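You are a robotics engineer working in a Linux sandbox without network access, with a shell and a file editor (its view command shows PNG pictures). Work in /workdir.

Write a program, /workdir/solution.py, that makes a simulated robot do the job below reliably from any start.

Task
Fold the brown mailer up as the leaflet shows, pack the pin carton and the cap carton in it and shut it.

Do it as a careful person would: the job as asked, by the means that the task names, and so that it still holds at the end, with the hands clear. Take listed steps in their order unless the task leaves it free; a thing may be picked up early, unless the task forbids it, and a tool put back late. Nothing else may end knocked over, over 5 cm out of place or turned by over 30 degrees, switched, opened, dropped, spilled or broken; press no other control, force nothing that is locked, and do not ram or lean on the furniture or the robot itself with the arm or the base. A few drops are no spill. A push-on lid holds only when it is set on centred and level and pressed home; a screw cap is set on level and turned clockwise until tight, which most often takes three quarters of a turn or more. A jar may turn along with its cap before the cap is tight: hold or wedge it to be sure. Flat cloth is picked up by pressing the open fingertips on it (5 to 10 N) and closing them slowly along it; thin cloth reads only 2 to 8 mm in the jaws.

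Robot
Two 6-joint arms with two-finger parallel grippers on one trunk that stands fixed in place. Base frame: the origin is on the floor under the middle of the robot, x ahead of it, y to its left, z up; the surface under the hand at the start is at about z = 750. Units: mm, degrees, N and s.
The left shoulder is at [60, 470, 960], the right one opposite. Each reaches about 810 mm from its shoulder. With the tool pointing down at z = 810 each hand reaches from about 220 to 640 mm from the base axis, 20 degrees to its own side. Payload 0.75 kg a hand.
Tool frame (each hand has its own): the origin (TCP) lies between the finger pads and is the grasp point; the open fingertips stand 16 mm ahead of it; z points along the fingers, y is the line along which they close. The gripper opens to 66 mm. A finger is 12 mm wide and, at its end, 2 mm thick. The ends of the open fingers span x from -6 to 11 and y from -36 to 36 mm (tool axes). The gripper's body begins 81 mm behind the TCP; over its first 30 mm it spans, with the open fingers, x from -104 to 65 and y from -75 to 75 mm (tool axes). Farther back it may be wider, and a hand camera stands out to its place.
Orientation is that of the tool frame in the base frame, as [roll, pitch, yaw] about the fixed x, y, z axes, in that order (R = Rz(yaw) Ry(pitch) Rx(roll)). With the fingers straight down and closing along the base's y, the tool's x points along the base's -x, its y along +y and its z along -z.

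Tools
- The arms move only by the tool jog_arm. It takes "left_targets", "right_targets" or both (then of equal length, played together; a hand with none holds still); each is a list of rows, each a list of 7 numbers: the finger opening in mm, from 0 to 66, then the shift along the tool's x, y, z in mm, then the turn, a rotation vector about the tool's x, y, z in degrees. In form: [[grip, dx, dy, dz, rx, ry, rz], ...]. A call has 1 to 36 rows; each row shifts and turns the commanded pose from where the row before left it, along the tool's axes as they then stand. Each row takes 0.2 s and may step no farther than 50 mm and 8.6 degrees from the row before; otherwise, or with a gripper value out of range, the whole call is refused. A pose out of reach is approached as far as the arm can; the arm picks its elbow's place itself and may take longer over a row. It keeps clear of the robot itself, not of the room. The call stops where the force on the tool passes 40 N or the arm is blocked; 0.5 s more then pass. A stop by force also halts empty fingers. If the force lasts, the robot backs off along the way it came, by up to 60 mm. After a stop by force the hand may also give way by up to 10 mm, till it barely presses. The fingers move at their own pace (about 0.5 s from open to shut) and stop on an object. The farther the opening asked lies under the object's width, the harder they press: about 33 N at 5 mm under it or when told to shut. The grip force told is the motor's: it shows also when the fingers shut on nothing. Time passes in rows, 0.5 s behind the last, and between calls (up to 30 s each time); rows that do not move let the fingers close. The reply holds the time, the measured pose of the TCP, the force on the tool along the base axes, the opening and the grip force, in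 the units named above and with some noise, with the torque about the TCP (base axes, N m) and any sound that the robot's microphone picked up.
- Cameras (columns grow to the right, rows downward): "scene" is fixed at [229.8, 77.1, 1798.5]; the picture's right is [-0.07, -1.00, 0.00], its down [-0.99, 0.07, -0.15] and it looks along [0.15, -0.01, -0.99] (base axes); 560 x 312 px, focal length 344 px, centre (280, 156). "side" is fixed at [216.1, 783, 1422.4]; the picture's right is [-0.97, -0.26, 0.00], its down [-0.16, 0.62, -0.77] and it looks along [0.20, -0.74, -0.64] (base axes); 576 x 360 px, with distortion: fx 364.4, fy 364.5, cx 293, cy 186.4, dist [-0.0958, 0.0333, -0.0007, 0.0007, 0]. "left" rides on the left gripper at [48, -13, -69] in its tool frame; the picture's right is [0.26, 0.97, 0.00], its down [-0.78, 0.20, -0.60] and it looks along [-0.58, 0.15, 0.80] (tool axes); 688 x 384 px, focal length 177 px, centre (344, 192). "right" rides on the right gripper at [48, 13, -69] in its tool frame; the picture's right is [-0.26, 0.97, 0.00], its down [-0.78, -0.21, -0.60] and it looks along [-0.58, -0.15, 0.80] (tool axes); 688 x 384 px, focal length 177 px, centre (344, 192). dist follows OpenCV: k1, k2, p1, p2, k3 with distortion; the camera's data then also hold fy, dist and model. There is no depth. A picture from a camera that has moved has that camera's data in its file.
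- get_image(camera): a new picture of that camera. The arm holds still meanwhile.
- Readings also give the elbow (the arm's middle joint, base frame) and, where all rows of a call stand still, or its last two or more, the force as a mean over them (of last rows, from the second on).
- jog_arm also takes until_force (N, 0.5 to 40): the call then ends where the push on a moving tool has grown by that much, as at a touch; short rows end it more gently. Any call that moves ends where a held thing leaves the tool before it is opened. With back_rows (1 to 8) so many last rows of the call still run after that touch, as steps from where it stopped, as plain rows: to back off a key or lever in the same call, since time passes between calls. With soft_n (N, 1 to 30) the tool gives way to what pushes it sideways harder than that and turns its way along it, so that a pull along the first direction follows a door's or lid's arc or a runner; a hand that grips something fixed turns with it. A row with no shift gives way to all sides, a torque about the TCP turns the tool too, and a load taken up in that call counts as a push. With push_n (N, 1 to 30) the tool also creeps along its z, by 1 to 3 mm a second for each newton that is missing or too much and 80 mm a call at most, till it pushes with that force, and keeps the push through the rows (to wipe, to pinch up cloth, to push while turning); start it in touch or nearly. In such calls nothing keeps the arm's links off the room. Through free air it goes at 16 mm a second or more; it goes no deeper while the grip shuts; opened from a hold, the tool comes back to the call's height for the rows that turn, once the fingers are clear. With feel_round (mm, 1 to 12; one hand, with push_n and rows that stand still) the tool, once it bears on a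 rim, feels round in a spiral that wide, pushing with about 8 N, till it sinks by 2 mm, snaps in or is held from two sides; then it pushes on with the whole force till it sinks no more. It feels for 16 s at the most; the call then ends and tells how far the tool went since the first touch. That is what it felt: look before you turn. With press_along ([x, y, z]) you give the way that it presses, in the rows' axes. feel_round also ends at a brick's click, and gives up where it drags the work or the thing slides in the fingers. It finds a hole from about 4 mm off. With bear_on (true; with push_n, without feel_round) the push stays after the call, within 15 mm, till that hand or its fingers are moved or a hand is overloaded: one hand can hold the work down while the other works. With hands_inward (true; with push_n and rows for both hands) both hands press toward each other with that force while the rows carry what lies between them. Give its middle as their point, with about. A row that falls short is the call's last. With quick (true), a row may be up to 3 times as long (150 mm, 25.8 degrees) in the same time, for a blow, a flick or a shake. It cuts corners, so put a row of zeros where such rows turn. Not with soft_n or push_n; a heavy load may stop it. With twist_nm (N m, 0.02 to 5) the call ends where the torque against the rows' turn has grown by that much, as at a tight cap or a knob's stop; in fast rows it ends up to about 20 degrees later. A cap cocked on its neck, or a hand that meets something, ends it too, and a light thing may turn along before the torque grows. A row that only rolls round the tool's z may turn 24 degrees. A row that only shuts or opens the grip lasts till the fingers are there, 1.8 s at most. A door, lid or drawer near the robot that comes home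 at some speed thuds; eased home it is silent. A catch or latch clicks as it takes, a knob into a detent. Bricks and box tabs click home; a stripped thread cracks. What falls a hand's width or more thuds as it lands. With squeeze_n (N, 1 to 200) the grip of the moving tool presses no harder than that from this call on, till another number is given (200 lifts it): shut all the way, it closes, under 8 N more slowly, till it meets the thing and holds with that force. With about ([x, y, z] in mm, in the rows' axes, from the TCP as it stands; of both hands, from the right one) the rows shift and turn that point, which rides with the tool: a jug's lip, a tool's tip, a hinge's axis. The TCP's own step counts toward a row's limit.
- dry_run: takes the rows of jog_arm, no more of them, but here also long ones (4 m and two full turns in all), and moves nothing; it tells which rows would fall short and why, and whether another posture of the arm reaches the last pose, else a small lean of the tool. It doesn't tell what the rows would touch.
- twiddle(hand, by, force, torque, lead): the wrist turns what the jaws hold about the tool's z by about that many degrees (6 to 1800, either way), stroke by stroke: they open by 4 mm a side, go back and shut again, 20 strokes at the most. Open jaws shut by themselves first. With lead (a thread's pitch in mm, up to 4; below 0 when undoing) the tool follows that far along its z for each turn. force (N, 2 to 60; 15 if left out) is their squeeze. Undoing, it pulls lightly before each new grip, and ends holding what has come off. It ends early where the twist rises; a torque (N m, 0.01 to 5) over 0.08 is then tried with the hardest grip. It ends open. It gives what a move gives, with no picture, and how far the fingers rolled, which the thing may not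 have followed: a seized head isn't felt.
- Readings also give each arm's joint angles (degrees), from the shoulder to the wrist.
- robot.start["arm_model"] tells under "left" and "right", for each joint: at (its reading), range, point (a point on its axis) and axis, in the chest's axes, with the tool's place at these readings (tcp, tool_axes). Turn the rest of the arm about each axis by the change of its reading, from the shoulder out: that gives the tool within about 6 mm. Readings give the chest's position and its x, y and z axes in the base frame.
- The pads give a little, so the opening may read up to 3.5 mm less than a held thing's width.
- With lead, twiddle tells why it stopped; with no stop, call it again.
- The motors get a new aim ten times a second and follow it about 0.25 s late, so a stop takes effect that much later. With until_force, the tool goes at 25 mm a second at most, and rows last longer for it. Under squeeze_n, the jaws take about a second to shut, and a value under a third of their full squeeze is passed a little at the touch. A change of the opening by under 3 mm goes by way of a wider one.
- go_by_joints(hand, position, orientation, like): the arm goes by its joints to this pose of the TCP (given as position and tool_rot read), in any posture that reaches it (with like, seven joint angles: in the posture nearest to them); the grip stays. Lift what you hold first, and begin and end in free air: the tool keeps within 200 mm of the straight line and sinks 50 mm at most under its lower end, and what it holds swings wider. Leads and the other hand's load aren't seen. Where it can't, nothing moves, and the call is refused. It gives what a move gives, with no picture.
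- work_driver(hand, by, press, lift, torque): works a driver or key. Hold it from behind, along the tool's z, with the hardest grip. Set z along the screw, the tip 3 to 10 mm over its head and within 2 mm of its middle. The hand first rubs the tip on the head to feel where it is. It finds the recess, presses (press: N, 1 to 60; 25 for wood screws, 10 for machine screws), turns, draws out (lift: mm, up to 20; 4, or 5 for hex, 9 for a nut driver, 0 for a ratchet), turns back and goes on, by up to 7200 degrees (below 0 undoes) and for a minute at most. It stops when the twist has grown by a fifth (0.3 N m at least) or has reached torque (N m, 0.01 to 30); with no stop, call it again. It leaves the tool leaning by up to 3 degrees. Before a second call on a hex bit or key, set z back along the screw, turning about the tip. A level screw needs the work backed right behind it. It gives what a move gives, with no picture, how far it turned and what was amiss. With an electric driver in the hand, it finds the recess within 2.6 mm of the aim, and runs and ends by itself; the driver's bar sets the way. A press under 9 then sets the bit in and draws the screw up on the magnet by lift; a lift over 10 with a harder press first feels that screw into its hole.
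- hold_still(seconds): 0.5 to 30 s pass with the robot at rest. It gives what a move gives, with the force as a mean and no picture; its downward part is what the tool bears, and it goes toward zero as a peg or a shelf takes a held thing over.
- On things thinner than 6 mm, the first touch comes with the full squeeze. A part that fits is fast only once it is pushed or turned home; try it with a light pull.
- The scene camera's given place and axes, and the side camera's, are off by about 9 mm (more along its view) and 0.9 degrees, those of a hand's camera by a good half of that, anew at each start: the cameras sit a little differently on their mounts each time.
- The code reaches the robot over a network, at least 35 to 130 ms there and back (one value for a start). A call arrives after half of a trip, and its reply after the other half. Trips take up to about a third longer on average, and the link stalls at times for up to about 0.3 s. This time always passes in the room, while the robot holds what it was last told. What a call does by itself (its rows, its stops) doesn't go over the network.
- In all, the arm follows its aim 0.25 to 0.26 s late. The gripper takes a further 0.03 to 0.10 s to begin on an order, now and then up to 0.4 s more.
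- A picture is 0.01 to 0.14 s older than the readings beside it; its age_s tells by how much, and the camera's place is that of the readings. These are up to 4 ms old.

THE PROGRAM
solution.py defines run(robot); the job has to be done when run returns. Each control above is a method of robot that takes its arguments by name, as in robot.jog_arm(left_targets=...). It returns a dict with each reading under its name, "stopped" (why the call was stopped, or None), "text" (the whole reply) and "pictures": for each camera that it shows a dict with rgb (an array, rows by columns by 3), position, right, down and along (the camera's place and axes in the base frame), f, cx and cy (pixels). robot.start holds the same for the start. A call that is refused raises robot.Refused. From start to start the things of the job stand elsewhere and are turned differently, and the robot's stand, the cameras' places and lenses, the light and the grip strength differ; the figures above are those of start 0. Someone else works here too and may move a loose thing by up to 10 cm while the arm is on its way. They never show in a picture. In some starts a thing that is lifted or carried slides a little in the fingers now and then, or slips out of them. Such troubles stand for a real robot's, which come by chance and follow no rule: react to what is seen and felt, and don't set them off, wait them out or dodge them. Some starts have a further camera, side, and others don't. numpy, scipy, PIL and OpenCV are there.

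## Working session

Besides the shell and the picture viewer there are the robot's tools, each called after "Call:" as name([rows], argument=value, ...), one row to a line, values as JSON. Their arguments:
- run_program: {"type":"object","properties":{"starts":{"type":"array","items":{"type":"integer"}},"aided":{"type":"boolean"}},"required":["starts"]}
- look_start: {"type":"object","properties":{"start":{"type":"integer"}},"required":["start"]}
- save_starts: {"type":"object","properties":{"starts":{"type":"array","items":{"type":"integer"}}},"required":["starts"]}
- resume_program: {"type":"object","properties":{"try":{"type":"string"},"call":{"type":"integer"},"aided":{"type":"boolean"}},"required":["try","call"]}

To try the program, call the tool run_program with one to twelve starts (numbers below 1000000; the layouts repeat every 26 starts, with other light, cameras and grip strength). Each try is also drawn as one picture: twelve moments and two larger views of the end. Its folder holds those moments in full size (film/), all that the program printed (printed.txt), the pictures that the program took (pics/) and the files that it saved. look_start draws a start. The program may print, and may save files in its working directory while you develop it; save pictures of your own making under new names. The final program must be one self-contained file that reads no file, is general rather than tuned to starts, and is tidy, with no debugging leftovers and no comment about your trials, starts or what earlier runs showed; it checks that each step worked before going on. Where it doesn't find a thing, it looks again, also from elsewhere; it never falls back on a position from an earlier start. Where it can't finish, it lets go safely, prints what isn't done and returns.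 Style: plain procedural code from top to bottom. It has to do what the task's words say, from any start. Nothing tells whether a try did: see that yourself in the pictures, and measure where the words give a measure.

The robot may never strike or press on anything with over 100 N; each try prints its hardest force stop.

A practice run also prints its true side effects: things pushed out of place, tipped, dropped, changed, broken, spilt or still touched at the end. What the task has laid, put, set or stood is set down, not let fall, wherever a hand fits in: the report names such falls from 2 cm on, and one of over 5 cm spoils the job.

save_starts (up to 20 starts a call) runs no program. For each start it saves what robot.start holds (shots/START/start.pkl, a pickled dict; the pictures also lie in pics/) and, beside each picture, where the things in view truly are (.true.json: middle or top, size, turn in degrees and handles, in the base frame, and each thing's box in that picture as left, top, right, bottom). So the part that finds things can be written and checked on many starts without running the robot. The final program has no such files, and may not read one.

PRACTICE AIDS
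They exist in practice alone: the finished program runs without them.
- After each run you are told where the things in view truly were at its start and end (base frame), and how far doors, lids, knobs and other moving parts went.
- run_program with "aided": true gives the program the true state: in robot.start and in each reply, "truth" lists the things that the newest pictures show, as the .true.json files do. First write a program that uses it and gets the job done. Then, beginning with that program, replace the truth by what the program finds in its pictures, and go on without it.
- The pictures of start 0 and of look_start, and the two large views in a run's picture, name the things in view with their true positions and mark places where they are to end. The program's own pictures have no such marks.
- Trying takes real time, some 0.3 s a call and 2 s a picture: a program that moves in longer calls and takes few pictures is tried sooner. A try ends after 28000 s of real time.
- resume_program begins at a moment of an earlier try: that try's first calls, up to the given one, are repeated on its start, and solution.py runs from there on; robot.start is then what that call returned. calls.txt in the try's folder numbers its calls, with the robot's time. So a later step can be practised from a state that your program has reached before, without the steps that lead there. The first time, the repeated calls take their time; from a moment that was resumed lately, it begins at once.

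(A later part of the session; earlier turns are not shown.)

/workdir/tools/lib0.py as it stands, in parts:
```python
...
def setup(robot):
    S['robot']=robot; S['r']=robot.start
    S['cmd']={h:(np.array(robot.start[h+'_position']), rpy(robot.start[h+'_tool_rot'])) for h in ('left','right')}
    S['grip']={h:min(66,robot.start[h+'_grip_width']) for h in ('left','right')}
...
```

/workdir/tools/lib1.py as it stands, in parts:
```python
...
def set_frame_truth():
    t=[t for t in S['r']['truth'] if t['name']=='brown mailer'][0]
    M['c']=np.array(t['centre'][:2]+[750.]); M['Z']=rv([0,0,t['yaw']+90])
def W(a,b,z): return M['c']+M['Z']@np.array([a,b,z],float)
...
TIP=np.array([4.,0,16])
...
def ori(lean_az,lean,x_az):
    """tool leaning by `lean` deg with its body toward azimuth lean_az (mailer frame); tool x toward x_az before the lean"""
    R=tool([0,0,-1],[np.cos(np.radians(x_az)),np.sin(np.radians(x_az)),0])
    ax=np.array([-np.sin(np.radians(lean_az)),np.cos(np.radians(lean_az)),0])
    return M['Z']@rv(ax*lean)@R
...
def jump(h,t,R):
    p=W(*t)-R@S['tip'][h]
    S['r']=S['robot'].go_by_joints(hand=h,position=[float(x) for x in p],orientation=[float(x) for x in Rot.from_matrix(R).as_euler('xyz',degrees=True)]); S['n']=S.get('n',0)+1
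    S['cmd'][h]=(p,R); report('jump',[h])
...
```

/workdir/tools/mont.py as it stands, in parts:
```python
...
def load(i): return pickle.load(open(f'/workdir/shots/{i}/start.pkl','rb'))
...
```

Call:
run_program(starts=[5], aided=true)

```text
start 5: the program ran to its end; ended at 43 s after 50 calls; force stops 0; side effects: sample mailer is still touched; picture: runs/015_start5/film.png
truly, at the start (base frame, mm): brown mailer middle [347.0, 13.0, 751.0], turned -97.0 degrees; pin carton middle [307.0, 330.0, 758.0], turned -135.0 degrees; brown mailer inside top [351.0, 13.0, 753.0], turned -97.0 degrees; cap carton middle [402.0, -326.0, 759.0], turned 80.0 degrees; brown mailer right inner wall middle [324.0, -168.0, 751.0], turned to -0.0 degrees (shut 90.0, open 0.0); brown mailer right wall top middle [328.0, -136.0, 751.0], turned to -0.0 degrees (shut 90.0, open 0.0); brown mailer left outer wall middle [363.0, 130.0, 751.0], turned to -0.0 degrees (shut 90.0, open 0.0); brown mailer right back ear middle [412.0, -103.0, 751.0], turned to 0.0 degrees (shut 90.0, open 0.0); brown mailer left front ear middle [282.0, 130.0, 751.0], turned to -0.0 degrees (shut 90.0, open 0.0); brown mailer right outer wall middle [332.0, -104.0, 751.0], turned to -0.0 degrees (shut 90.0, open 0.0); brown mailer left wall top middle [367.0, 163.0, 751.0], turned to -0.0 degrees (shut 90.0, open 0.0); brown mailer left inner wall middle [371.0, 195.0, 751.0], turned to -0.0 degrees (shut 90.0, open 0.0); brown mailer left back ear middle [440.0, 110.0, 751.0], turned to 0.0 degrees (shut 90.0, open 0.0); brown mailer right lid wing middle [494.0, -105.0, 751.0], turned to 0.0 degrees (shut 90.0, open 0.0); brown mailer front wall middle [267.0, 24.0, 751.0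], turned to 0.0 degrees (shut 90.0, open 0.0); brown mailer right front ear middle [255.0, -83.0, 751.0], turned to -0.0 degrees (shut 90.0, open 0.0)
truly, at the end (base frame, mm): brown mailer middle [353.0, 31.0, 751.0], turned -89.0 degrees; pin carton middle [307.0, 330.0, 758.0], turned -135.0 degrees; brown mailer inside top [357.0, 31.0, 753.0], turned -89.0 degrees; cap carton middle [402.0, -326.0, 759.0], turned 80.0 degrees; brown mailer left outer wall middle [352.0, 149.0, 752.0], turned to 0.5 degrees (shut 90.0, open 0.0); brown mailer right back ear middle [434.0, -75.0, 752.0], turned to -0.0 degrees (shut 90.0, open 0.0); brown mailer left front ear middle [272.0, 138.0, 752.0], turned to 0.5 degrees (shut 90.0, open 0.0); brown mailer front wall middle [272.0, 30.0, 752.0], turned to 0.1 degrees (shut 90.0, open 0.0); brown mailer right outer wall middle [354.0, -87.0, 752.0], turned to 0.0 degrees (shut 90.0, open 0.0); brown mailer left wall top middle [352.0, 182.0, 752.0], turned to -0.0 degrees (shut 90.0, open 0.0); brown mailer right wall top middle [355.0, -120.0, 752.0], turned to -0.0 degrees (shut 90.0, open 0.0); brown mailer right inner wall middle [355.0, -152.0, 752.0], turned to -0.0 degrees (shut 90.0, open 0.0); brown mailer left back ear middle [432.0, 139.0, 752.0], turned to 0.2 degrees (shut 90.0, open 0.0); brown mailer right lid wing middle [515.0, -66.0, 752.0], turned to 0.0 degrees (shut 90.0, open 0.0); brown mailer back wall middle [434.0, 32.0, 752.0], turned to 0.0 degrees (shut 90.0, open 0.0); brown mailer left inner wall middle [351.0, 214.0, 752.0], turned to -0.0 degrees (shut 90.0, open 0.0)
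truly, parts that move: brown mailer right inner wall turns from 90 (shut) to 0 (open) degrees: -0 at the start, -0 to -0 on the way, -0 at the end; brown mailer right wall top turns from 90 (shut) to 0 (open) degrees: -0 at the start, -0 to -0 on the way, -0 at the end; brown mailer left outer wall turns from 90 (shut) to 0 (open) degrees: -0 at the start, -0 to 0.5 on the way, 0.5 at the end; brown mailer right back ear turns from 90 (shut) to 0 (open) degrees: 0 at the start, 0 to 6.7 on the way, -0 at the end; brown mailer left front ear turns from 90 (shut) to 0 (open) degrees: -0 at the start, -0 to 0.5 on the way, 0.5 at the end; brown mailer right outer wall turns from 90 (shut) to 0 (open) degrees: -0 at the start, -0 to 6.4 on the way, 0 at the end; brown mailer left wall top turns from 90 (shut) to 0 (open) degrees: -0 at the start, -0 to -0 on the way, -0 at the end; brown mailer left inner wall turns from 90 (shut) to 0 (open) degrees: -0 at the start, -0 to -0 on the way, -0 at the end
0] 
18  r tip(74.1 -144.5 4.9) e(-4.4 -7.1 -8.3) F(-2 -3 1) [2 -2 1 y0 t0] 
19  r tip(74.2 -141.8 4.3) e(-4.3 -6.9 -8.1) F(-3 -3 0) [2 -2 1 y0 t0] 
20  r tip(74.8 -139.5 4.6) e(-3.8 -7.1 -7.8) F(-2 -2 1) [2 -2 1 y0 t0] 
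21  r tip(75.3 -138.2 4.2) e(-3.2 -8.3 -7.4) F(-2 -5 2) [2 -2 1 y0 t0] 
22  r tip(75.7 -137.3 3.9) e(-2.8 -9.9 -7.7) F(-4 -6 4) [2 -2 1 y0 t0] 
23  r tip(76.6 -135.3 4.3) e(-1.9 -10.4 -8.3) F(-3 -5 1) [2 -2 1 y0 t0] 
24  r tip(78.5 -133.7 4.2) e(-0.1 -11.3 -8.4) F(-3 -6 2) [3 -1 1 y1 t0] 
25  r tip(80.0 -132.7 4.2) e(1.5 -12.8 -8.4) F(-1 -6 2) [4 -1 1 y1 t0] 
26  r tip(81.8 -130.9 4.1) e(3.3 -13.5 -8.5) F(-2 -7 3) [5 1 2 y2 t0] 
27  r tip(83.2 -129.2 4.0) e(4.7 -14.3 -8.6) F(-1 -6 4) [5 2 1 y3 t0] 
28  r tip(84.3 -128.2 4.1) e(5.7 -15.8 -8.5) F(-3 -8 2) [6 3 1 y3 t0] 
29  r tip(85.1 -126.3 4.1) e(6.6 -16.4 -8.5) F(-1 -7 4) [6 4 1 y4 t0] 
30  r tip(85.7 -124.4 4.1) e(7.2 -17.0 -8.5) F(-0 -6 2) [6 5 1 y4 t0] 
31  r tip(86.1 -122.0 4.1) e(7.6 -17.1 -8.5) F(-1 -8 3) [6 7 1 y5 t0] 
32  r tip(86.5 -119.3 4.2) e(8.0 -16.9 -8.4) F(-1 -8 3) [6 9 1 y5 t0] 
33  r tip(84.6 -114.4 4.2) e(6.1 -14.5 -8.4) F(-2 -7 3) [7 12 1 y7 t0] 
34  r tip(84.8 -113.5 4.2) e(6.3 -16.1 -8.4) F(-2 -8 6) [8 12 1 y7 t0] 
35  r tip(85.7 -111.8 4.1) e(7.2 -16.9 -9.5) F(-1 -8 2) [7 13 1 y7 t0] 
36  r tip(86.7 -110.2 4.3) e(8.2 -17.8 -9.3) F(-1 -8 3) [7 14 1 y8 t0] 
37  r tip(87.4 -108.0 4.2) e(8.9 -18.1 -9.4) F(-1 -7 2) [7 16 1 y8 t0] 
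37 edge r tip(87.4 -108.0 4.2) e(8.9 -18.1 -9.4) F(-1 -7 2) [7 16 1 y8 t0] 
38  r tip(86.8 -107.7 4.3) e(8.3 -18.0 -13.0) F(-1 -6 1) [6 17 1 y8 t0] 
39  r tip(84.1 -107.9 4.7) e(5.6 -19.0 -19.5) F(2 -4 -1) [5 17 1 y8 t0] Rbe=1 Rout=1 
40  r tip(82.7 -107.5 6.9) e(4.2 -20.0 -24.4) F(2 -4 -2) [4 18 1 y7 t0] Rbe=3 Rout=3 
41  r tip(82.6 -106.3 10.4) e(4.1 -20.8 -27.8) F(2 -5 -3) [4 19 2 y8 t0] Rbe=7 Rout=6 
42  r tip(76.9 -98.1 19.2) e(-1.7 -15.3 -25.7) F(-0 -0 -2) [4 19 1 y8 t0] 
43  r tip(71.2 -89.6 24.2) e(-7.3 -9.1 -25.2) F(-0 -1 -3) [4 19 1 y8 t0] 
44  r tip(71.9 -89.0 26.6) e(-6.6 -9.5 -24.1) F(-0 -0 -2) [4 19 1 y8 t0] 
45  r tip(72.2 -88.8 27.2) e(-6.4 -10.3 -24.8) F(-0 -1 -2) [4 19 1 y8 t0] 
46  r tip(72.3 -85.2 31.4) e(-6.2 -9.1 -23.2) F(-0 -1 -2) [4 19 1 y8 t0] 
47  r tip(73.0 -84.2 32.9) e(-5.5 -9.4 -22.7) F(0 -1 -1) [4 19 1 y8 t0] 
47 lifted r tip(73.0 -84.2 32.9) e(-5.5 -9.4 -22.7) F(0 -1 -1) [4 19 1 y8 t0] 
48 pic right [4 19 1 y8 t0]
49  r tip(73.7 -102.3 41.8) e(-4.8 -2.5 -18.8) F(4 4 -1) [4 19 1 y8 t0] 
50 pic right [4 19 1 y8 t0]
```

```bash
cd /workdir; ls; ls runs; wc -l tools/*.py
```

```text
mk.sh
pics
runs
shots
solution.py
start0
tools
view
003_start0
004_start0
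005_start0
006_start15
007_start15
008_start15
009_start15
010_start15
011_start15
012_start15
013_start15
014_start15
015_start5
   18 tools/geo.py
   68 tools/lib0.py
  141 tools/lib1.py
   12 tools/mont.py
   17 tools/shape.py
   19 tools/v.py
  275 total
```

```bash
cd /workdir; cat tools/lib0.py; cat tools/lib1.py; cat tools/shape.py; cat tools/v.py
```

```text
import numpy as np, cv2, pickle, json
from scipy.spatial.transform import Rotation as Rot

def rpy(a): return Rot.from_euler('xyz', a, degrees=True).as_matrix()
def rv(v): return Rot.from_rotvec(np.array(v,float), degrees=True).as_matrix()
DOWN = np.diag([-1.0, 1.0, -1.0])
S = {}
def setup(robot):
    S['robot']=robot; S['r']=robot.start
    S['cmd']={h:(np.array(robot.start[h+'_position']), rpy(robot.start[h+'_tool_rot'])) for h in ('left','right')}
    S['grip']={h:min(66,robot.start[h+'_grip_width']) for h in ('left','right')}
def pose(h,r=None):
    r=r or S['r']
    return np.array(r[h+'_position']), rpy(r[h+'_tool_rot'])
def rows_to(p0,R0,p1,R1,grip,step=40,turn=8,n=None):
    w=Rot.from_matrix(R0.T@R1).as_rotvec(degrees=True)
    n=n or max(1,int(np.ceil(max(np.linalg.norm(p1-p0)/step,np.linalg.norm(w)/turn))))
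    rows=[];R=R0
    for i in range(n):
        rows.append([grip]+list(R.T@(p1-p0)/n)+list(w/n)); R=R@rv(w/n)
    return [[float(x) for x in r] for r in rows]
def go(h,p,R=None,grip=None,step=40,turn=8,**kw):
    p0,R0=S['cmd'][h]; R=R0 if R is None else R; p=np.array(p,float)
    if grip is not None: S['grip'][h]=grip
    rows=rows_to(p0,R0,p,R,S['grip'][h],step,turn)
    for i in range(0,len(rows),36):
        r=S['robot'].jog_arm(**{h+'_targets':rows[i:i+36]},**kw); S['r']=r
        if r['stopped']: print('STOP',r['stopped']); break
    S['cmd'][h]=(p,R)
    q,Q=pose(h)
    print(h,'t',r['t'],'cmd',p.round(1),'err',(q-p).round(1),'rot',Rot.from_matrix(Q@R.T).as_rotvec(degrees=True).round(1),'F',r[h+'_ft_force'],'g',r[h+'_grip_width'])
    return r
def snap(c,name):
    r=S['robot'].get_image(camera=c); pickle.dump(r,open(name+'.pkl','wb'))
    return r
def ray(p,u,v):
    d=np.array(p['along'])+(u-p['cx'])/p['f']*np.array(p['right'])+(v-p['cy'])/p['f']*np.array(p['down']); return d/np.linalg.norm(d)
def proj(p,P):
    d=np.array(P,float)-np.array(p['position']); z=d@np.array(p['along'])
    x=d@np.array(p['right'])/z; y=d@np.array(p['down'])/z
    if 'dist' in p:
        k1,k2,p1,p2,k3=p['dist']; r2=x*x+y*y; k=1+k1*r2+k2*r2*r2+k3*r2**3
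        x,y=x*k+2*p1*x*y+p2*(r2+2*x*x), y*k+p1*(r2+2*y*y)+2*p2*x*y
    return np.stack([p['cx']+p['f']*x,p['cy']+p.get('fy',p['f'])*y],-1)
UP_L, FORE_L, TOOL_L = 305.9, 300.0, 199.8
def shoulder(h): return np.array([60.,470. if h=='left' else -470.,960.])
def ik(h,p,R,q5_prev=0.0):
    """joint angles (deg) q1,q2,q4,q5,q6,q7 ; None if out of reach"""
    sg=1 if h=='left' else -1
    w=np.array(p,float)-TOOL_L*R[:,2]-shoulder(h)
    az=np.arctan2(w[1],w[0]); r=np.hypot(w[0],w[1]); D=np.linalg.norm(w)
    if D>UP_L+FORE_L-0.5: return None
    a=np.arccos((UP_L**2+D*D-FORE_L**2)/(2*UP_L*D)); b=np.arccos((UP_L**2+FORE_L**2-D*D)/(2*UP_L*FORE_L))
    e1=np.arctan2(w[2],r)+a; e2=e1-(np.pi-b)
    q2=90-np.degrees(e1)-11.31; q4=-np.degrees(e2)+90-q2
    F=rv([0,0,np.degrees(az)])@rv([0,-np.degrees(e2),0])
    M=F.T@R@np.array([[0,0,-1],[0,1,0],[1,0,0]]).T
    M=F.T@np.stack([R[:,2],R[:,1],-R[:,0]],1)*1.0
    M=F.T@np.stack([R[:,2],R[:,1],-R[:,0]],1)
    best=None
    for s in (1,-1):
        q6=s*np.degrees(np.arccos(np.clip(M[0,0],-1,1)))
        q5=np.degrees(np.arctan2(s*M[1,0],-s*M[2,0])); q7=np.degrees(np.arctan2(s*M[0,1],s*M[0,2]))
        q=np.array([np.degrees(az),q2,q4,q5,q6,q7])
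        if best is None or abs(q5-q5_prev)<abs(best[3]-q5_prev): best=q
    return best
def loadpic(run,n): return list(pickle.load(open(glob.glob(f'/workdir/runs/{run:03d}_*')[0]+f'/{n}.pkl','rb'))['pictures'].values())[0]
import glob
M={}
def set_frame_truth():
    t=[t for t in S['r']['truth'] if t['name']=='brown mailer'][0]
    M['c']=np.array(t['centre'][:2]+[750.]); M['Z']=rv([0,0,t['yaw']+90])
def W(a,b,z): return M['c']+M['Z']@np.array([a,b,z],float)
def inM(p): return M['Z'].T@(np.array(p)-M['c'])
TIP=np.array([4.,0,16])
def tool(zdir,xdir):
    z=np.array(zdir,float);z/=np.linalg.norm(z);x=np.array(xdir,float);x-=z*(x@z);x/=np.linalg.norm(x)
    return np.stack([x,np.cross(z,x),z],1)
def ori(lean_az,lean,x_az):
    """tool leaning by `lean` deg with its body toward azimuth lean_az (mailer frame); tool x toward x_az before the lean"""
    R=tool([0,0,-1],[np.cos(np.radians(x_az)),np.sin(np.radians(x_az)),0])
    ax=np.array([-np.sin(np.radians(lean_az)),np.cos(np.radians(lean_az)),0])
    return M['Z']@rv(ax*lean)@R
SH={'left':'L','right':'R','front':'f','back':'b','outer':'out','inner':'in','wall':'','ear':'e','top':'top','lid':'lid','wing':'w','tuck':'tuck','flap':''}
def parts(r=None):
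    r=r or S['r']; o=[]
    for t in r.get('truth',[]):
        if 'now' in t:
            if abs(t['now'])>0.5: o.append(''.join(SH[w] for w in t['name'].split()[2:])+'=%d'%round(t['now']))
        elif t['name']=='brown mailer':
            q=inM(t['centre']); o.insert(0,'[%d %d %d y%d t%d]'%(round(q[0]),round(q[1]),round(q[2]),round(t['yaw']+90-np.degrees(np.arctan2(M['Z'][1,0],M['Z'][0,0]))),t['tilt']))
    return ' '.join(o[:1]+sorted(o[1:]))
def fmt(v,n=0): return '('+' '.join(f'{x:.{n}f}' for x in v)+')'
def report(tag,hs):
    r=S['r']; s=f"{S.setdefault('n',0)} {tag}"
    for h in hs:
        p,R=pose(h); pc,Rc=S['cmd'][h]; TIP=S['tip'][h]
        s+=f" {h[0]} tip{fmt(inM(p+R@TIP),1)} e{fmt(M['Z'].T@(p+R@TIP-pc-Rc@TIP),1)} F{fmt(M['Z'].T@np.array(r[h+'_ft_force']))}"
        if r[h+'_gripper_force']>2 and r[h+'_grip_width']>0.3: s+=f" g{r[h+'_grip_width']}"
    snd=[l for l in r['text'].split('\n') if 'sound' in l.lower() or 'heard' in l.lower()]
    print(s,parts(),r['stopped'] or '',*snd)
def path(tag='',step=25,turn=6,**kw):
    """left=/right=: list of (tip in mailer frame, R or None, grip or None)"""
    hs=[h for h in('left','right') if h in kw]; ways={h:kw.pop(h) for h in hs}
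    rows={h:[] for h in hs}; cur={h:S['cmd'][h] for h in hs}; poses={h:[] for h in hs}
    for i in range(len(ways[hs[0]])):
        tg={};n=1
        for h in hs:
            w=list(ways[h][i])+[None,None]; p0,R0=cur[h]; R=R0 if w[1] is None else w[1]
            if w[2] is not None: S['grip'][h]=w[2]
            t0=p0+R0@S['tip'][h]; t1=t0 if w[0] is None else W(*w[0]); rot=Rot.from_matrix(R0.T@R).as_rotvec(degrees=True)
            tg[h]=(t0,t1,R0,rot); n=max(n,int(np.ceil(max(np.linalg.norm(t1-t0)/step,np.linalg.norm(rot)/turn)-1e-6)))
        for h in hs:
            t0,t1,R0,rot=tg[h]
            for k in range(1,n+1):
                R=R0@rv(rot*k/n); p=t0+(t1-t0)*k/n-R@S['tip'][h]; pp,Rp=cur[h]
                q=ik(h,p,R)
                if q is None or q[1]>70 or abs(q[4])<8: print('IK?',h,q)
                rows[h].append([float(x) for x in [S['grip'][h],*(Rp.T@(p-pp)),*(rot/n)]]); cur[h]=(p,R)
    for i in range(0,len(rows[hs[0]]),36):
        S['r']=S['robot'].jog_arm(**{h+'_targets':rows[h][i:i+36] for h in hs},**kw); S['n']=S.get('n',0)+1
        if S['r']['stopped']: break
    for h in hs: S['cmd'][h]=cur[h]
    if S['r']['stopped'] and 'measured one' in S['r']['stopped']:
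        for h in hs: S['cmd'][h]=pose(h)
    report(tag,hs)
    return S['r']
def pic(c):
    r=S['robot'].get_image(camera=c); S['n']=S.get('n',0)+1
    S['r']['truth']=r.get('truth',[]); print(S['n'],'pic',c,parts())
    pickle.dump((r,S['r']),open(f"p{S['n']}_{c}.pkl",'wb')); save()

S['tip']={'left':TIP.copy(),'right':TIP.copy()}
def tip(h,y): S['tip'][h]=TIP+[0,y,0]
def jump(h,t,R):
    p=W(*t)-R@S['tip'][h]
    S['r']=S['robot'].go_by_joints(hand=h,position=[float(x) for x in p],orientation=[float(x) for x in Rot.from_matrix(R).as_euler('xyz',degrees=True)]); S['n']=S.get('n',0)+1
    S['cmd'][h]=(p,R); report('jump',[h])
def here(h):
    p,R=pose(h); return inM(p+R@S['tip'][h])
def cmdtip(h):
    p,R=S['cmd'][h]; return inM(p+R@S['tip'][h])
def land(h,a,b,depth,surf=0):
    path('',**{h:[((a,b,surf+22),)]})
    e=here(h)-cmdtip(h); a-=0.8*e[0]; b-=0.8*e[1]
    path('land',step=5,**{h:[((a,b,surf+10),),((a,b,surf-3),)]})
    z=here(h)[2]
    path('',step=5,**{h:[((a,b,z-depth),)]})
    return z
def rel(h,*ds,tag='',**kw):
    t=cmdtip(h); w=[]
    for d in ds: t=t+np.array(d,float); w.append((t,))
    return path(tag,**{h:w},**kw)
_report=report
def report(tag,hs):
    save()
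    if tag!='-' or S['r']['stopped']: _report(tag,hs)
def force(h): return M['Z'].T@np.array(S['r'][h+'_ft_force'])
def land(h,a,b,depth,surf=0):
    path('-',**{h:[((a,b,surf+25),)]})
    path('-',step=5,**{h:[((a,b,surf+14),)]})
    e=here(h)-cmdtip(h); a-=0.8*e[0]; b-=0.8*e[1]; z=surf+14; f0=force(h)[2]
    while z>surf-14:
        z-=2.5; z0=here(h)[2]
        path('-',**{h:[((a,b,z),)]})
        if z0-here(h)[2]<1.0 and force(h)[2]>f0+3: break
    zc=here(h)[2]
    path('land',step=3,**{h:[((a,b,zc-e[2]-depth),)]})
    return zc
def save(): pickle.dump(({k:v for k,v in S.items() if k not in('robot','r')},M),open(f"st{S['n']}.pkl",'wb'))

def resume(robot,run,n):
    a,b=pickle.load(open(glob.glob(f'/workdir/runs/{run:03d}_*')[0]+f'/st{n}.pkl','rb'))
    S.update(a); M.update(b); S['robot']=robot; S['r']=robot.start
def wait(t,hs=()):
    S['r']=S['robot'].hold_still(seconds=t); S['n']+=1; report('wait',hs)
LOG=[]
_rep2=report
def report(tag,hs):
    r=S['r']; LOG.append((S['n'],dict(S['cmd']),{k:v for k,v in r.items() if k not in('pictures','text')})); pickle.dump(LOG,open('log.pkl','wb'))
    _rep2(tag,hs)
UPV=np.array([0,0,1.])
def mv(h,t,R=None,g=None,tag='-',**kw): return path(tag,**{h:[(t,R,g)]},**kw)
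def servo(h,t,tol=1.5,n=4):
    t=np.array(t,float)
    for i in range(n):
        e=t-here(h)
        if np.abs(e).max()<tol: break
        mv(h,cmdtip(h)+e)
def edge_lift(h,edge,d,L,top=50,push=4.0,tag='-'):
    """edge: (a,b) of the flap's edge; d: unit direction toward the hinge"""
    d=np.array([d[0],d[1],0.]); s=np.array([edge[0],edge[1],0.])-14*d
    zc=land(h,s[0],s[1],-2)
    f0=force(h)@d; stall=0
    for i in range(20):
        p=here(h); dz=-0.8 if p[2]>zc+0.7 else (1.0 if force(h)[2]>4 else 0)
        mv(h,cmdtip(h)+2.5*d+dz*UPV,tag=tag)
        adv=(here(h)-p)@d
        stall=stall+1 if adv<1.0 else 0
        if stall>=2 and -force(h)@d>push+force(h)[2]*0.5 and (here(h)-s)@d>4: break
    p0=here(h); report('edge',[h]); hinge=p0+L*d; hinge[2]=zc
    off=cmdtip(h)-p0
    for th in np.radians(np.arange(5,top+1,5)):
        t=np.array(np.sin(th)*d+np.cos(th)*UPV)
        goal=hinge+L*(-np.cos(th)*d+np.sin(th)*UPV)
        mv(h,goal+off,tag=tag)
        off=off+t*np.clip((goal-here(h))@t,-3,4)*0.8
    report('lifted',[h])
    return hinge
import numpy as np
def mir(P): return [(a,-b) for a,b in P]
PAN={
 'base':[(-51.5,-88.2),(51.5,-88.2),(51.5,88.2),(-51.5,88.2)],
 'front':[(-51.5,84.8),(-110.4,84.8),(-110.4,9),(-104,7),(-101.5,0),(-104,-7),(-110.4,-9),(-110.4,-84.8),(-51.5,-84.8)],
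 'back':[(51.5,-84.8),(110.4,-84.8),(110.4,84.8),(51.5,84.8)],
 'lid':[(110.4,-76.9),(210,-76.9),(210,76.9),(110.4,76.9)],
 'tuck':[(210,-73),(247,-73),(258,-68),(263,-57),(263,57),(258,68),(247,73),(210,73)],
 'Lwing':[(114,76.9),(203,76.9),(203,81),(186,126),(160,126),(140,116),(124,101),(114,84)],
 'Lbear':[(54.5,84.8),(108.5,84.8),(107,104),(92,130),(58,130),(54.5,126)],
 'Lfear':[(-54.5,84.8),(-108.5,84.8),(-107,104),(-92,130),(-58,130),(-54.5,126)],
 'Lout':[(-51.5,88.2),(51.5,88.2),(51.5,147.3),(-51.5,147.3)],
 'Ltop':[(-48.5,147.3),(48.5,147.3),(48.5,154),(-48.5,154)],
 'Lin':[(-48.5,154),(48.5,154),(48.5,210),(-48.5,210)],
}
for k in list(PAN):
    if k[0]=='L': PAN['R'+k[1:]]=mir(PAN[k])
import sys,glob,cv2,numpy as np
# v.py run [cols] [scale] names...   names: call numbers of pics or f<k> for film frames
run=glob.glob(f'/workdir/runs/{int(sys.argv[1]):03d}_*')[0]; cols=int(sys.argv[2]); sc=float(sys.argv[3])
import pickle
ims=[]
for n in sys.argv[4:]:
    crop=None
    if ':' in n: n,c=n.split(':'); crop=[int(x) for x in c.split(',')]
    if n[0]=='f': im=cv2.imread(glob.glob(f'{run}/film/{int(n[1:]):02d}_*')[0])
    else:
        r=pickle.load(open(glob.glob(f'{run}/p{n}_*.pkl')[0],'rb'))[0]; im=list(r['pictures'].values())[0]['rgb'][:,:,::-1].copy()
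        im=(255*(im/255.)**0.8).astype(np.uint8)
    if crop: im=im[crop[1]:crop[3],crop[0]:crop[2]]; im=cv2.resize(im,None,fx=600/im.shape[1],fy=600/im.shape[1],interpolation=cv2.INTER_CUBIC)
    im=cv2.resize(im,None,fx=sc,fy=sc,interpolation=cv2.INTER_CUBIC if sc>1 else cv2.INTER_AREA)
    cv2.putText(im,n,(3,16),0,0.6,(0,255,255),2); ims.append(im)
h=max(x.shape[0] for x in ims); w=max(x.shape[1] for x in ims); rows=-(-len(ims)//cols)
M=np.zeros((h*rows,w*cols,3),np.uint8)
for k,x in enumerate(ims): M[k//cols*h:k//cols*h+x.shape[0],k%cols*w:k%cols*w+x.shape[1]]=x
cv2.imwrite('/workdir/view/a.png',M)
```

```bash
cd /workdir; ls start0/pics; ls runs/015_start5 runs/015_start5/film; cat shots/0/*.true.json 2>/dev/null | head -50; ls shots/0 shots/0/pics 2>/dev/null
```

```text
000_left.json
000_left.png
000_right.json
000_right.png
000_scene.json
000_scene.png
000_side.json
000_side.png
runs/015_start5:
calls.txt
film
film.png
log.pkl
p12_right.pkl
p3_scene.pkl
p48_right.pkl
p50_right.pkl
pics
printed.txt
solution.py
st1.pkl
st10.pkl
st11.pkl
st12.pkl
st13.pkl
st14.pkl
st15.pkl
st16.pkl
st17.pkl
st18.pkl
st19.pkl
st2.pkl
st20.pkl
st21.pkl
st22.pkl
st23.pkl
st24.pkl
st25.pkl
st26.pkl
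st27.pkl
st28.pkl
st29.pkl
st3.pkl
st30.pkl
st31.pkl
st32.pkl
st33.pkl
st34.pkl
st35.pkl
st36.pkl
st37.pkl
st38.pkl
st39.pkl
st4.pkl
st40.pkl
st41.pkl
st42.pkl
st43.pkl
st44.pkl
st45.pkl
st46.pkl
st47.pkl
st48.pkl
st49.pkl
st5.pkl
st50.pkl
st6.pkl
st7.pkl
st8.pkl
st9.pkl

runs/015_start5/film:
00_0s.png
01_3s.png
02_9s.png
03_9s.png
04_14s.png
05_20s.png
06_25s.png
07_31s.png
08_37s.png
09_37s.png
10_42s.png
11_43s.png
shots/0:
pics
start.pkl

shots/0/pics:
000_left.json
000_left.png
000_left.true.json
000_right.json
000_right.png
000_right.true.json
000_scene.json
000_scene.png
000_scene.true.json
000_side.json
000_side.png
000_side.true.json
```

View /workdir/start0/pics/000_side.png

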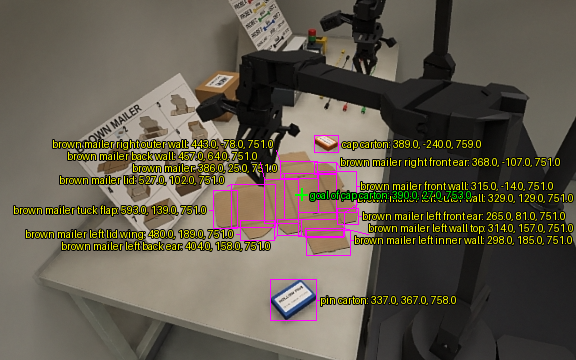

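```bash
cd /workdir; cat tools/geo.py; cat mk.sh; python3 - <<'E'
import json,pickle,numpy as np
for i in range(26):
    t=json.load(open(f'shots/{i}/pics/000_scene.true.json'))
    t=t if isinstance(t,list) else t.get('things',t)
    d={x['name']:x for x in t}
    m=d['brown mailer']; 
    print(i,np.round(m['centre'][:2]),round(m['yaw']+90), [np.round(d[k]['centre'][:2]).tolist() if k in d else None for k in('pin carton','cap carton')],end=' | ' if i%2==0 else '\n')
s=pickle.load(open('shots/15/start.pkl','rb'))
print(json.dumps(s['arm_model']['right']))
print([ (x['name'],x.get('size')) for x in t if 'mailer' in x['name']])
E
tail -25 runs/015_start5/solution.py
```

```text
import sys; sys.path.insert(0,'/workdir/tools')
from lib0 import *
from collections import defaultdict
from scipy.optimize import least_squares
def truth(i):
    T={}
    for f in glob.glob(f'/workdir/shots/{i}/pics/*.true.json'):
        for t in json.load(open(f))['things']: T[t['name']]=t
    return T
if __name__=='__main__':
    acc=defaultdict(list)
    for i in range(26):
        T=truth(i); m=T['brown mailer']; Z=rv([0,0,m['yaw']+90]); c=np.array(m['centre'])
        for n,t in T.items():
            if n.startswith('brown mailer '):
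                for k in('centre','pivot','handles','top'):
                    if k in t: acc[n[13:],k].append(Z.T@(np.array(t[k]).ravel()-c))
    for k in sorted(acc): print(k,len(acc[k]),np.mean(acc[k],0).round(1),np.std(acc[k],0).round(1))
#!/bin/bash
cat /workdir/tools/lib0.py /workdir/tools/lib1.py - > /workdir/solution.py
0 [386.  25.] 29 [[337.0, 367.0], [389.0, -240.0]] | 1 [306.  10.] -35 [[358.0, 284.0], [309.0, -301.0]]
2 [390.   0.] -24 [[494.0, 417.0], [373.0, -272.0]] | 3 [359. -51.] -4 [[306.0, 294.0], [465.0, -283.0]]
4 [307.  38.] -20 [[419.0, 330.0], [497.0, -163.0]] | 5 [347.  13.] -7 [[307.0, 330.0], [402.0, -326.0]]
6 [309. -25.] -13 [[427.0, 301.0], [285.0, -317.0]] | 7 [321. -55.] -34 [[410.0, 285.0], [319.0, -334.0]]
8 [395.  -1.] 1 [[552.0, 268.0], [401.0, -291.0]] | 9 [355. -44.] 13 [[342.0, 241.0], [569.0, -387.0]]
10 [361. 147.] -26 [[364.0, 397.0], [528.0, -188.0]] | 11 [300. -83.] 24 [[385.0, 143.0], [295.0, -326.0]]
12 [326.  -7.] 20 [[315.0, 318.0], [348.0, -275.0]] | 13 [347. -62.] 7 [[370.0, 231.0], [527.0, -260.0]]
14 [397.  -9.] -29 [[347.0, 316.0], [417.0, -237.0]] | 15 [317.  61.] 6 [[315.0, 365.0], [522.0, -155.0]]
16 [351.  62.] 15 [[439.0, 362.0], [479.0, -260.0]] | 17 [386.  21.] -34 [[605.0, 187.0], [337.0, -223.0]]
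18 [378.  11.] 29 [[554.0, 363.0], [473.0, -344.0]] | 19 [360. 138.] -7 [[527.0, 322.0], [332.0, -237.0]]
20 [373. -95.] -10 [[306.0, 253.0], [452.0, -442.0]] | 21 [406. -31.] -25 [[399.0, 241.0], [419.0, -391.0]]
22 [ 370. -129.] -19 [[535.0, 178.0], [441.0, -466.0]] | 23 [371.  30.] 4 [[373.0, 336.0], [301.0, -339.0]]
24 [346.  37.] -26 [[424.0, 312.0], [383.0, -277.0]] | 25 [347. -86.] 34 [[380.0, 179.0], [339.0, -471.0]]
{"at": [-30.52, 2.31, 0.0, 97.08, -0.06, 82.23, -30.35], "range": [[-175.0, 175.0], [-104.0, 70.0], [0.0, 0.0], [2.0, 178.0], [-175.0, 175.0], [-105.0, 126.0], [-175.0, 175.0]], "point": [[60.0, -470.0, -48.1], [60.0, -470.0, 0.0], [60.0, -470.0, 0.0], [121.7, -506.3, 297.4], [291.6, -606.6, 264.8], [376.6, -656.7, 248.5], [374.1, -655.3, 143.8]], "axis": [[0.0, 0.0, 1.0], [0.5078, 0.8615, 0.0], [0.0, 0.0, 0.0], [0.5078, 0.8615, 0.0], [0.8499, -0.501, -0.163], [0.5077, 0.8615, -0.001], [-0.0247, 0.0134, -0.9996]], "slides": [false, false, false, false, false, false, false], "tcp": [371.8, -654.0, 48.8], "tool_axes": [[-0.9997, 0.0035, 0.0239], [0.0038, 0.9999, 0.0133], [-0.0239, 0.0134, -0.9996]]}
[('brown mailer', [176.0, 103.0, 3.0]), ('brown mailer inside', [132.0, 76.0]), ('brown mailer left back ear', None), ('brown mailer left outer wall', None), ('brown mailer back wall', None), ('brown mailer left wall top', None), ('brown mailer left lid wing', None), ('brown mailer left inner wall', None), ('brown mailer lid', None), ('brown mailer left front ear', None), ('brown mailer front wall', None), ('brown mailer right back ear', None), ('brown mailer tuck flap', None), ('brown mailer right outer wall', None)]
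        adv=(here(h)-p)@d
        stall=stall+1 if adv<1.0 else 0
        if stall>=2 and -force(h)@d>push+force(h)[2]*0.5 and (here(h)-s)@d>4: break
    p0=here(h); report('edge',[h]); hinge=p0+L*d; hinge[2]=zc
    off=cmdtip(h)-p0
    for th in np.radians(np.arange(5,top+1,5)):
        t=np.array(np.sin(th)*d+np.cos(th)*UPV)
        goal=hinge+L*(-np.cos(th)*d+np.sin(th)*UPV)
        mv(h,goal+off,tag=tag)
        off=off+t*np.clip((goal-here(h))@t,-3,4)*0.8
    report('lifted',[h])
    return hinge
def run(robot):
    setup(robot); set_frame_truth()
    tip('right',-34)
    jump('left',(-45,150,200),ori(110,45,180))
    jump('right',(75,-250,200),ori(-90,25,180))
    pic('scene')
    path('-',left=[((-40,72,60),None,0)],right=[((75,-150,60),None,66)])
    land('left',-40,72,6)
    pic('right')
    edge_lift('right',(75,-131),(0,1),46,tag='')
    pic('right')
    rel('right',(0,-25,5))
    pic('right')
```

```bash
cd /workdir; ./mk.sh <<'E'
def run(robot):
    setup(robot); set_frame_truth()
    P=[((0,0,180),(-60,0,120)),((0,0,180),(-60,-100,80)),((-90,45,180),(-30,-150,60)),((-90,25,180),(-30,-60,60)),((180,20,180),(-60,0,100)),
       ((-135,35,180),(-30,0,100)),((0,0,-90),(0,-120,100)),((-90,40,-90),(0,-100,80)),((0,0,0),(120,0,100)),((-90,45,0),(100,-100,80)),
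       ((90,15,135),(-40,30,100)),((0,0,-135),(-60,-80,150)),((0,25,180),(0,-50,100)),((-90,70,180),(0,-100,120)),((0,0,180),(-60,0,120))]
    D=[]
    for h,s in(('right',1),('left',-1)):
        o='left' if h=='right' else 'right'
        jump(o,(0,s*380,220),ori(0,0,180))
        for (az,l,x),t in P:
            try:
                p=W(t[0],s*t[1],t[2])-ori(s*az,l,s*x)@TIP
                r=robot.go_by_joints(hand=h,position=[float(v) for v in p],orientation=[float(v) for v in Rot.from_matrix(ori(s*az,l,s*x)).as_euler('xyz',degrees=True)])
                r=robot.hold_still(seconds=0.5)
                g=robot.get_image(camera=h)
                D.append((h,p,ori(s*az,l,s*x),{k:v for k,v in r.items() if k!='pictures'},g['pictures'][h]))
            except robot.Refused as e: print('refused',h,az,l,x,str(e)[:80])
    pickle.dump((M,robot.start['arm_model'],D),open('cal.pkl','wb'))
report=lambda *a:None
E
```

```text
(no output)
```

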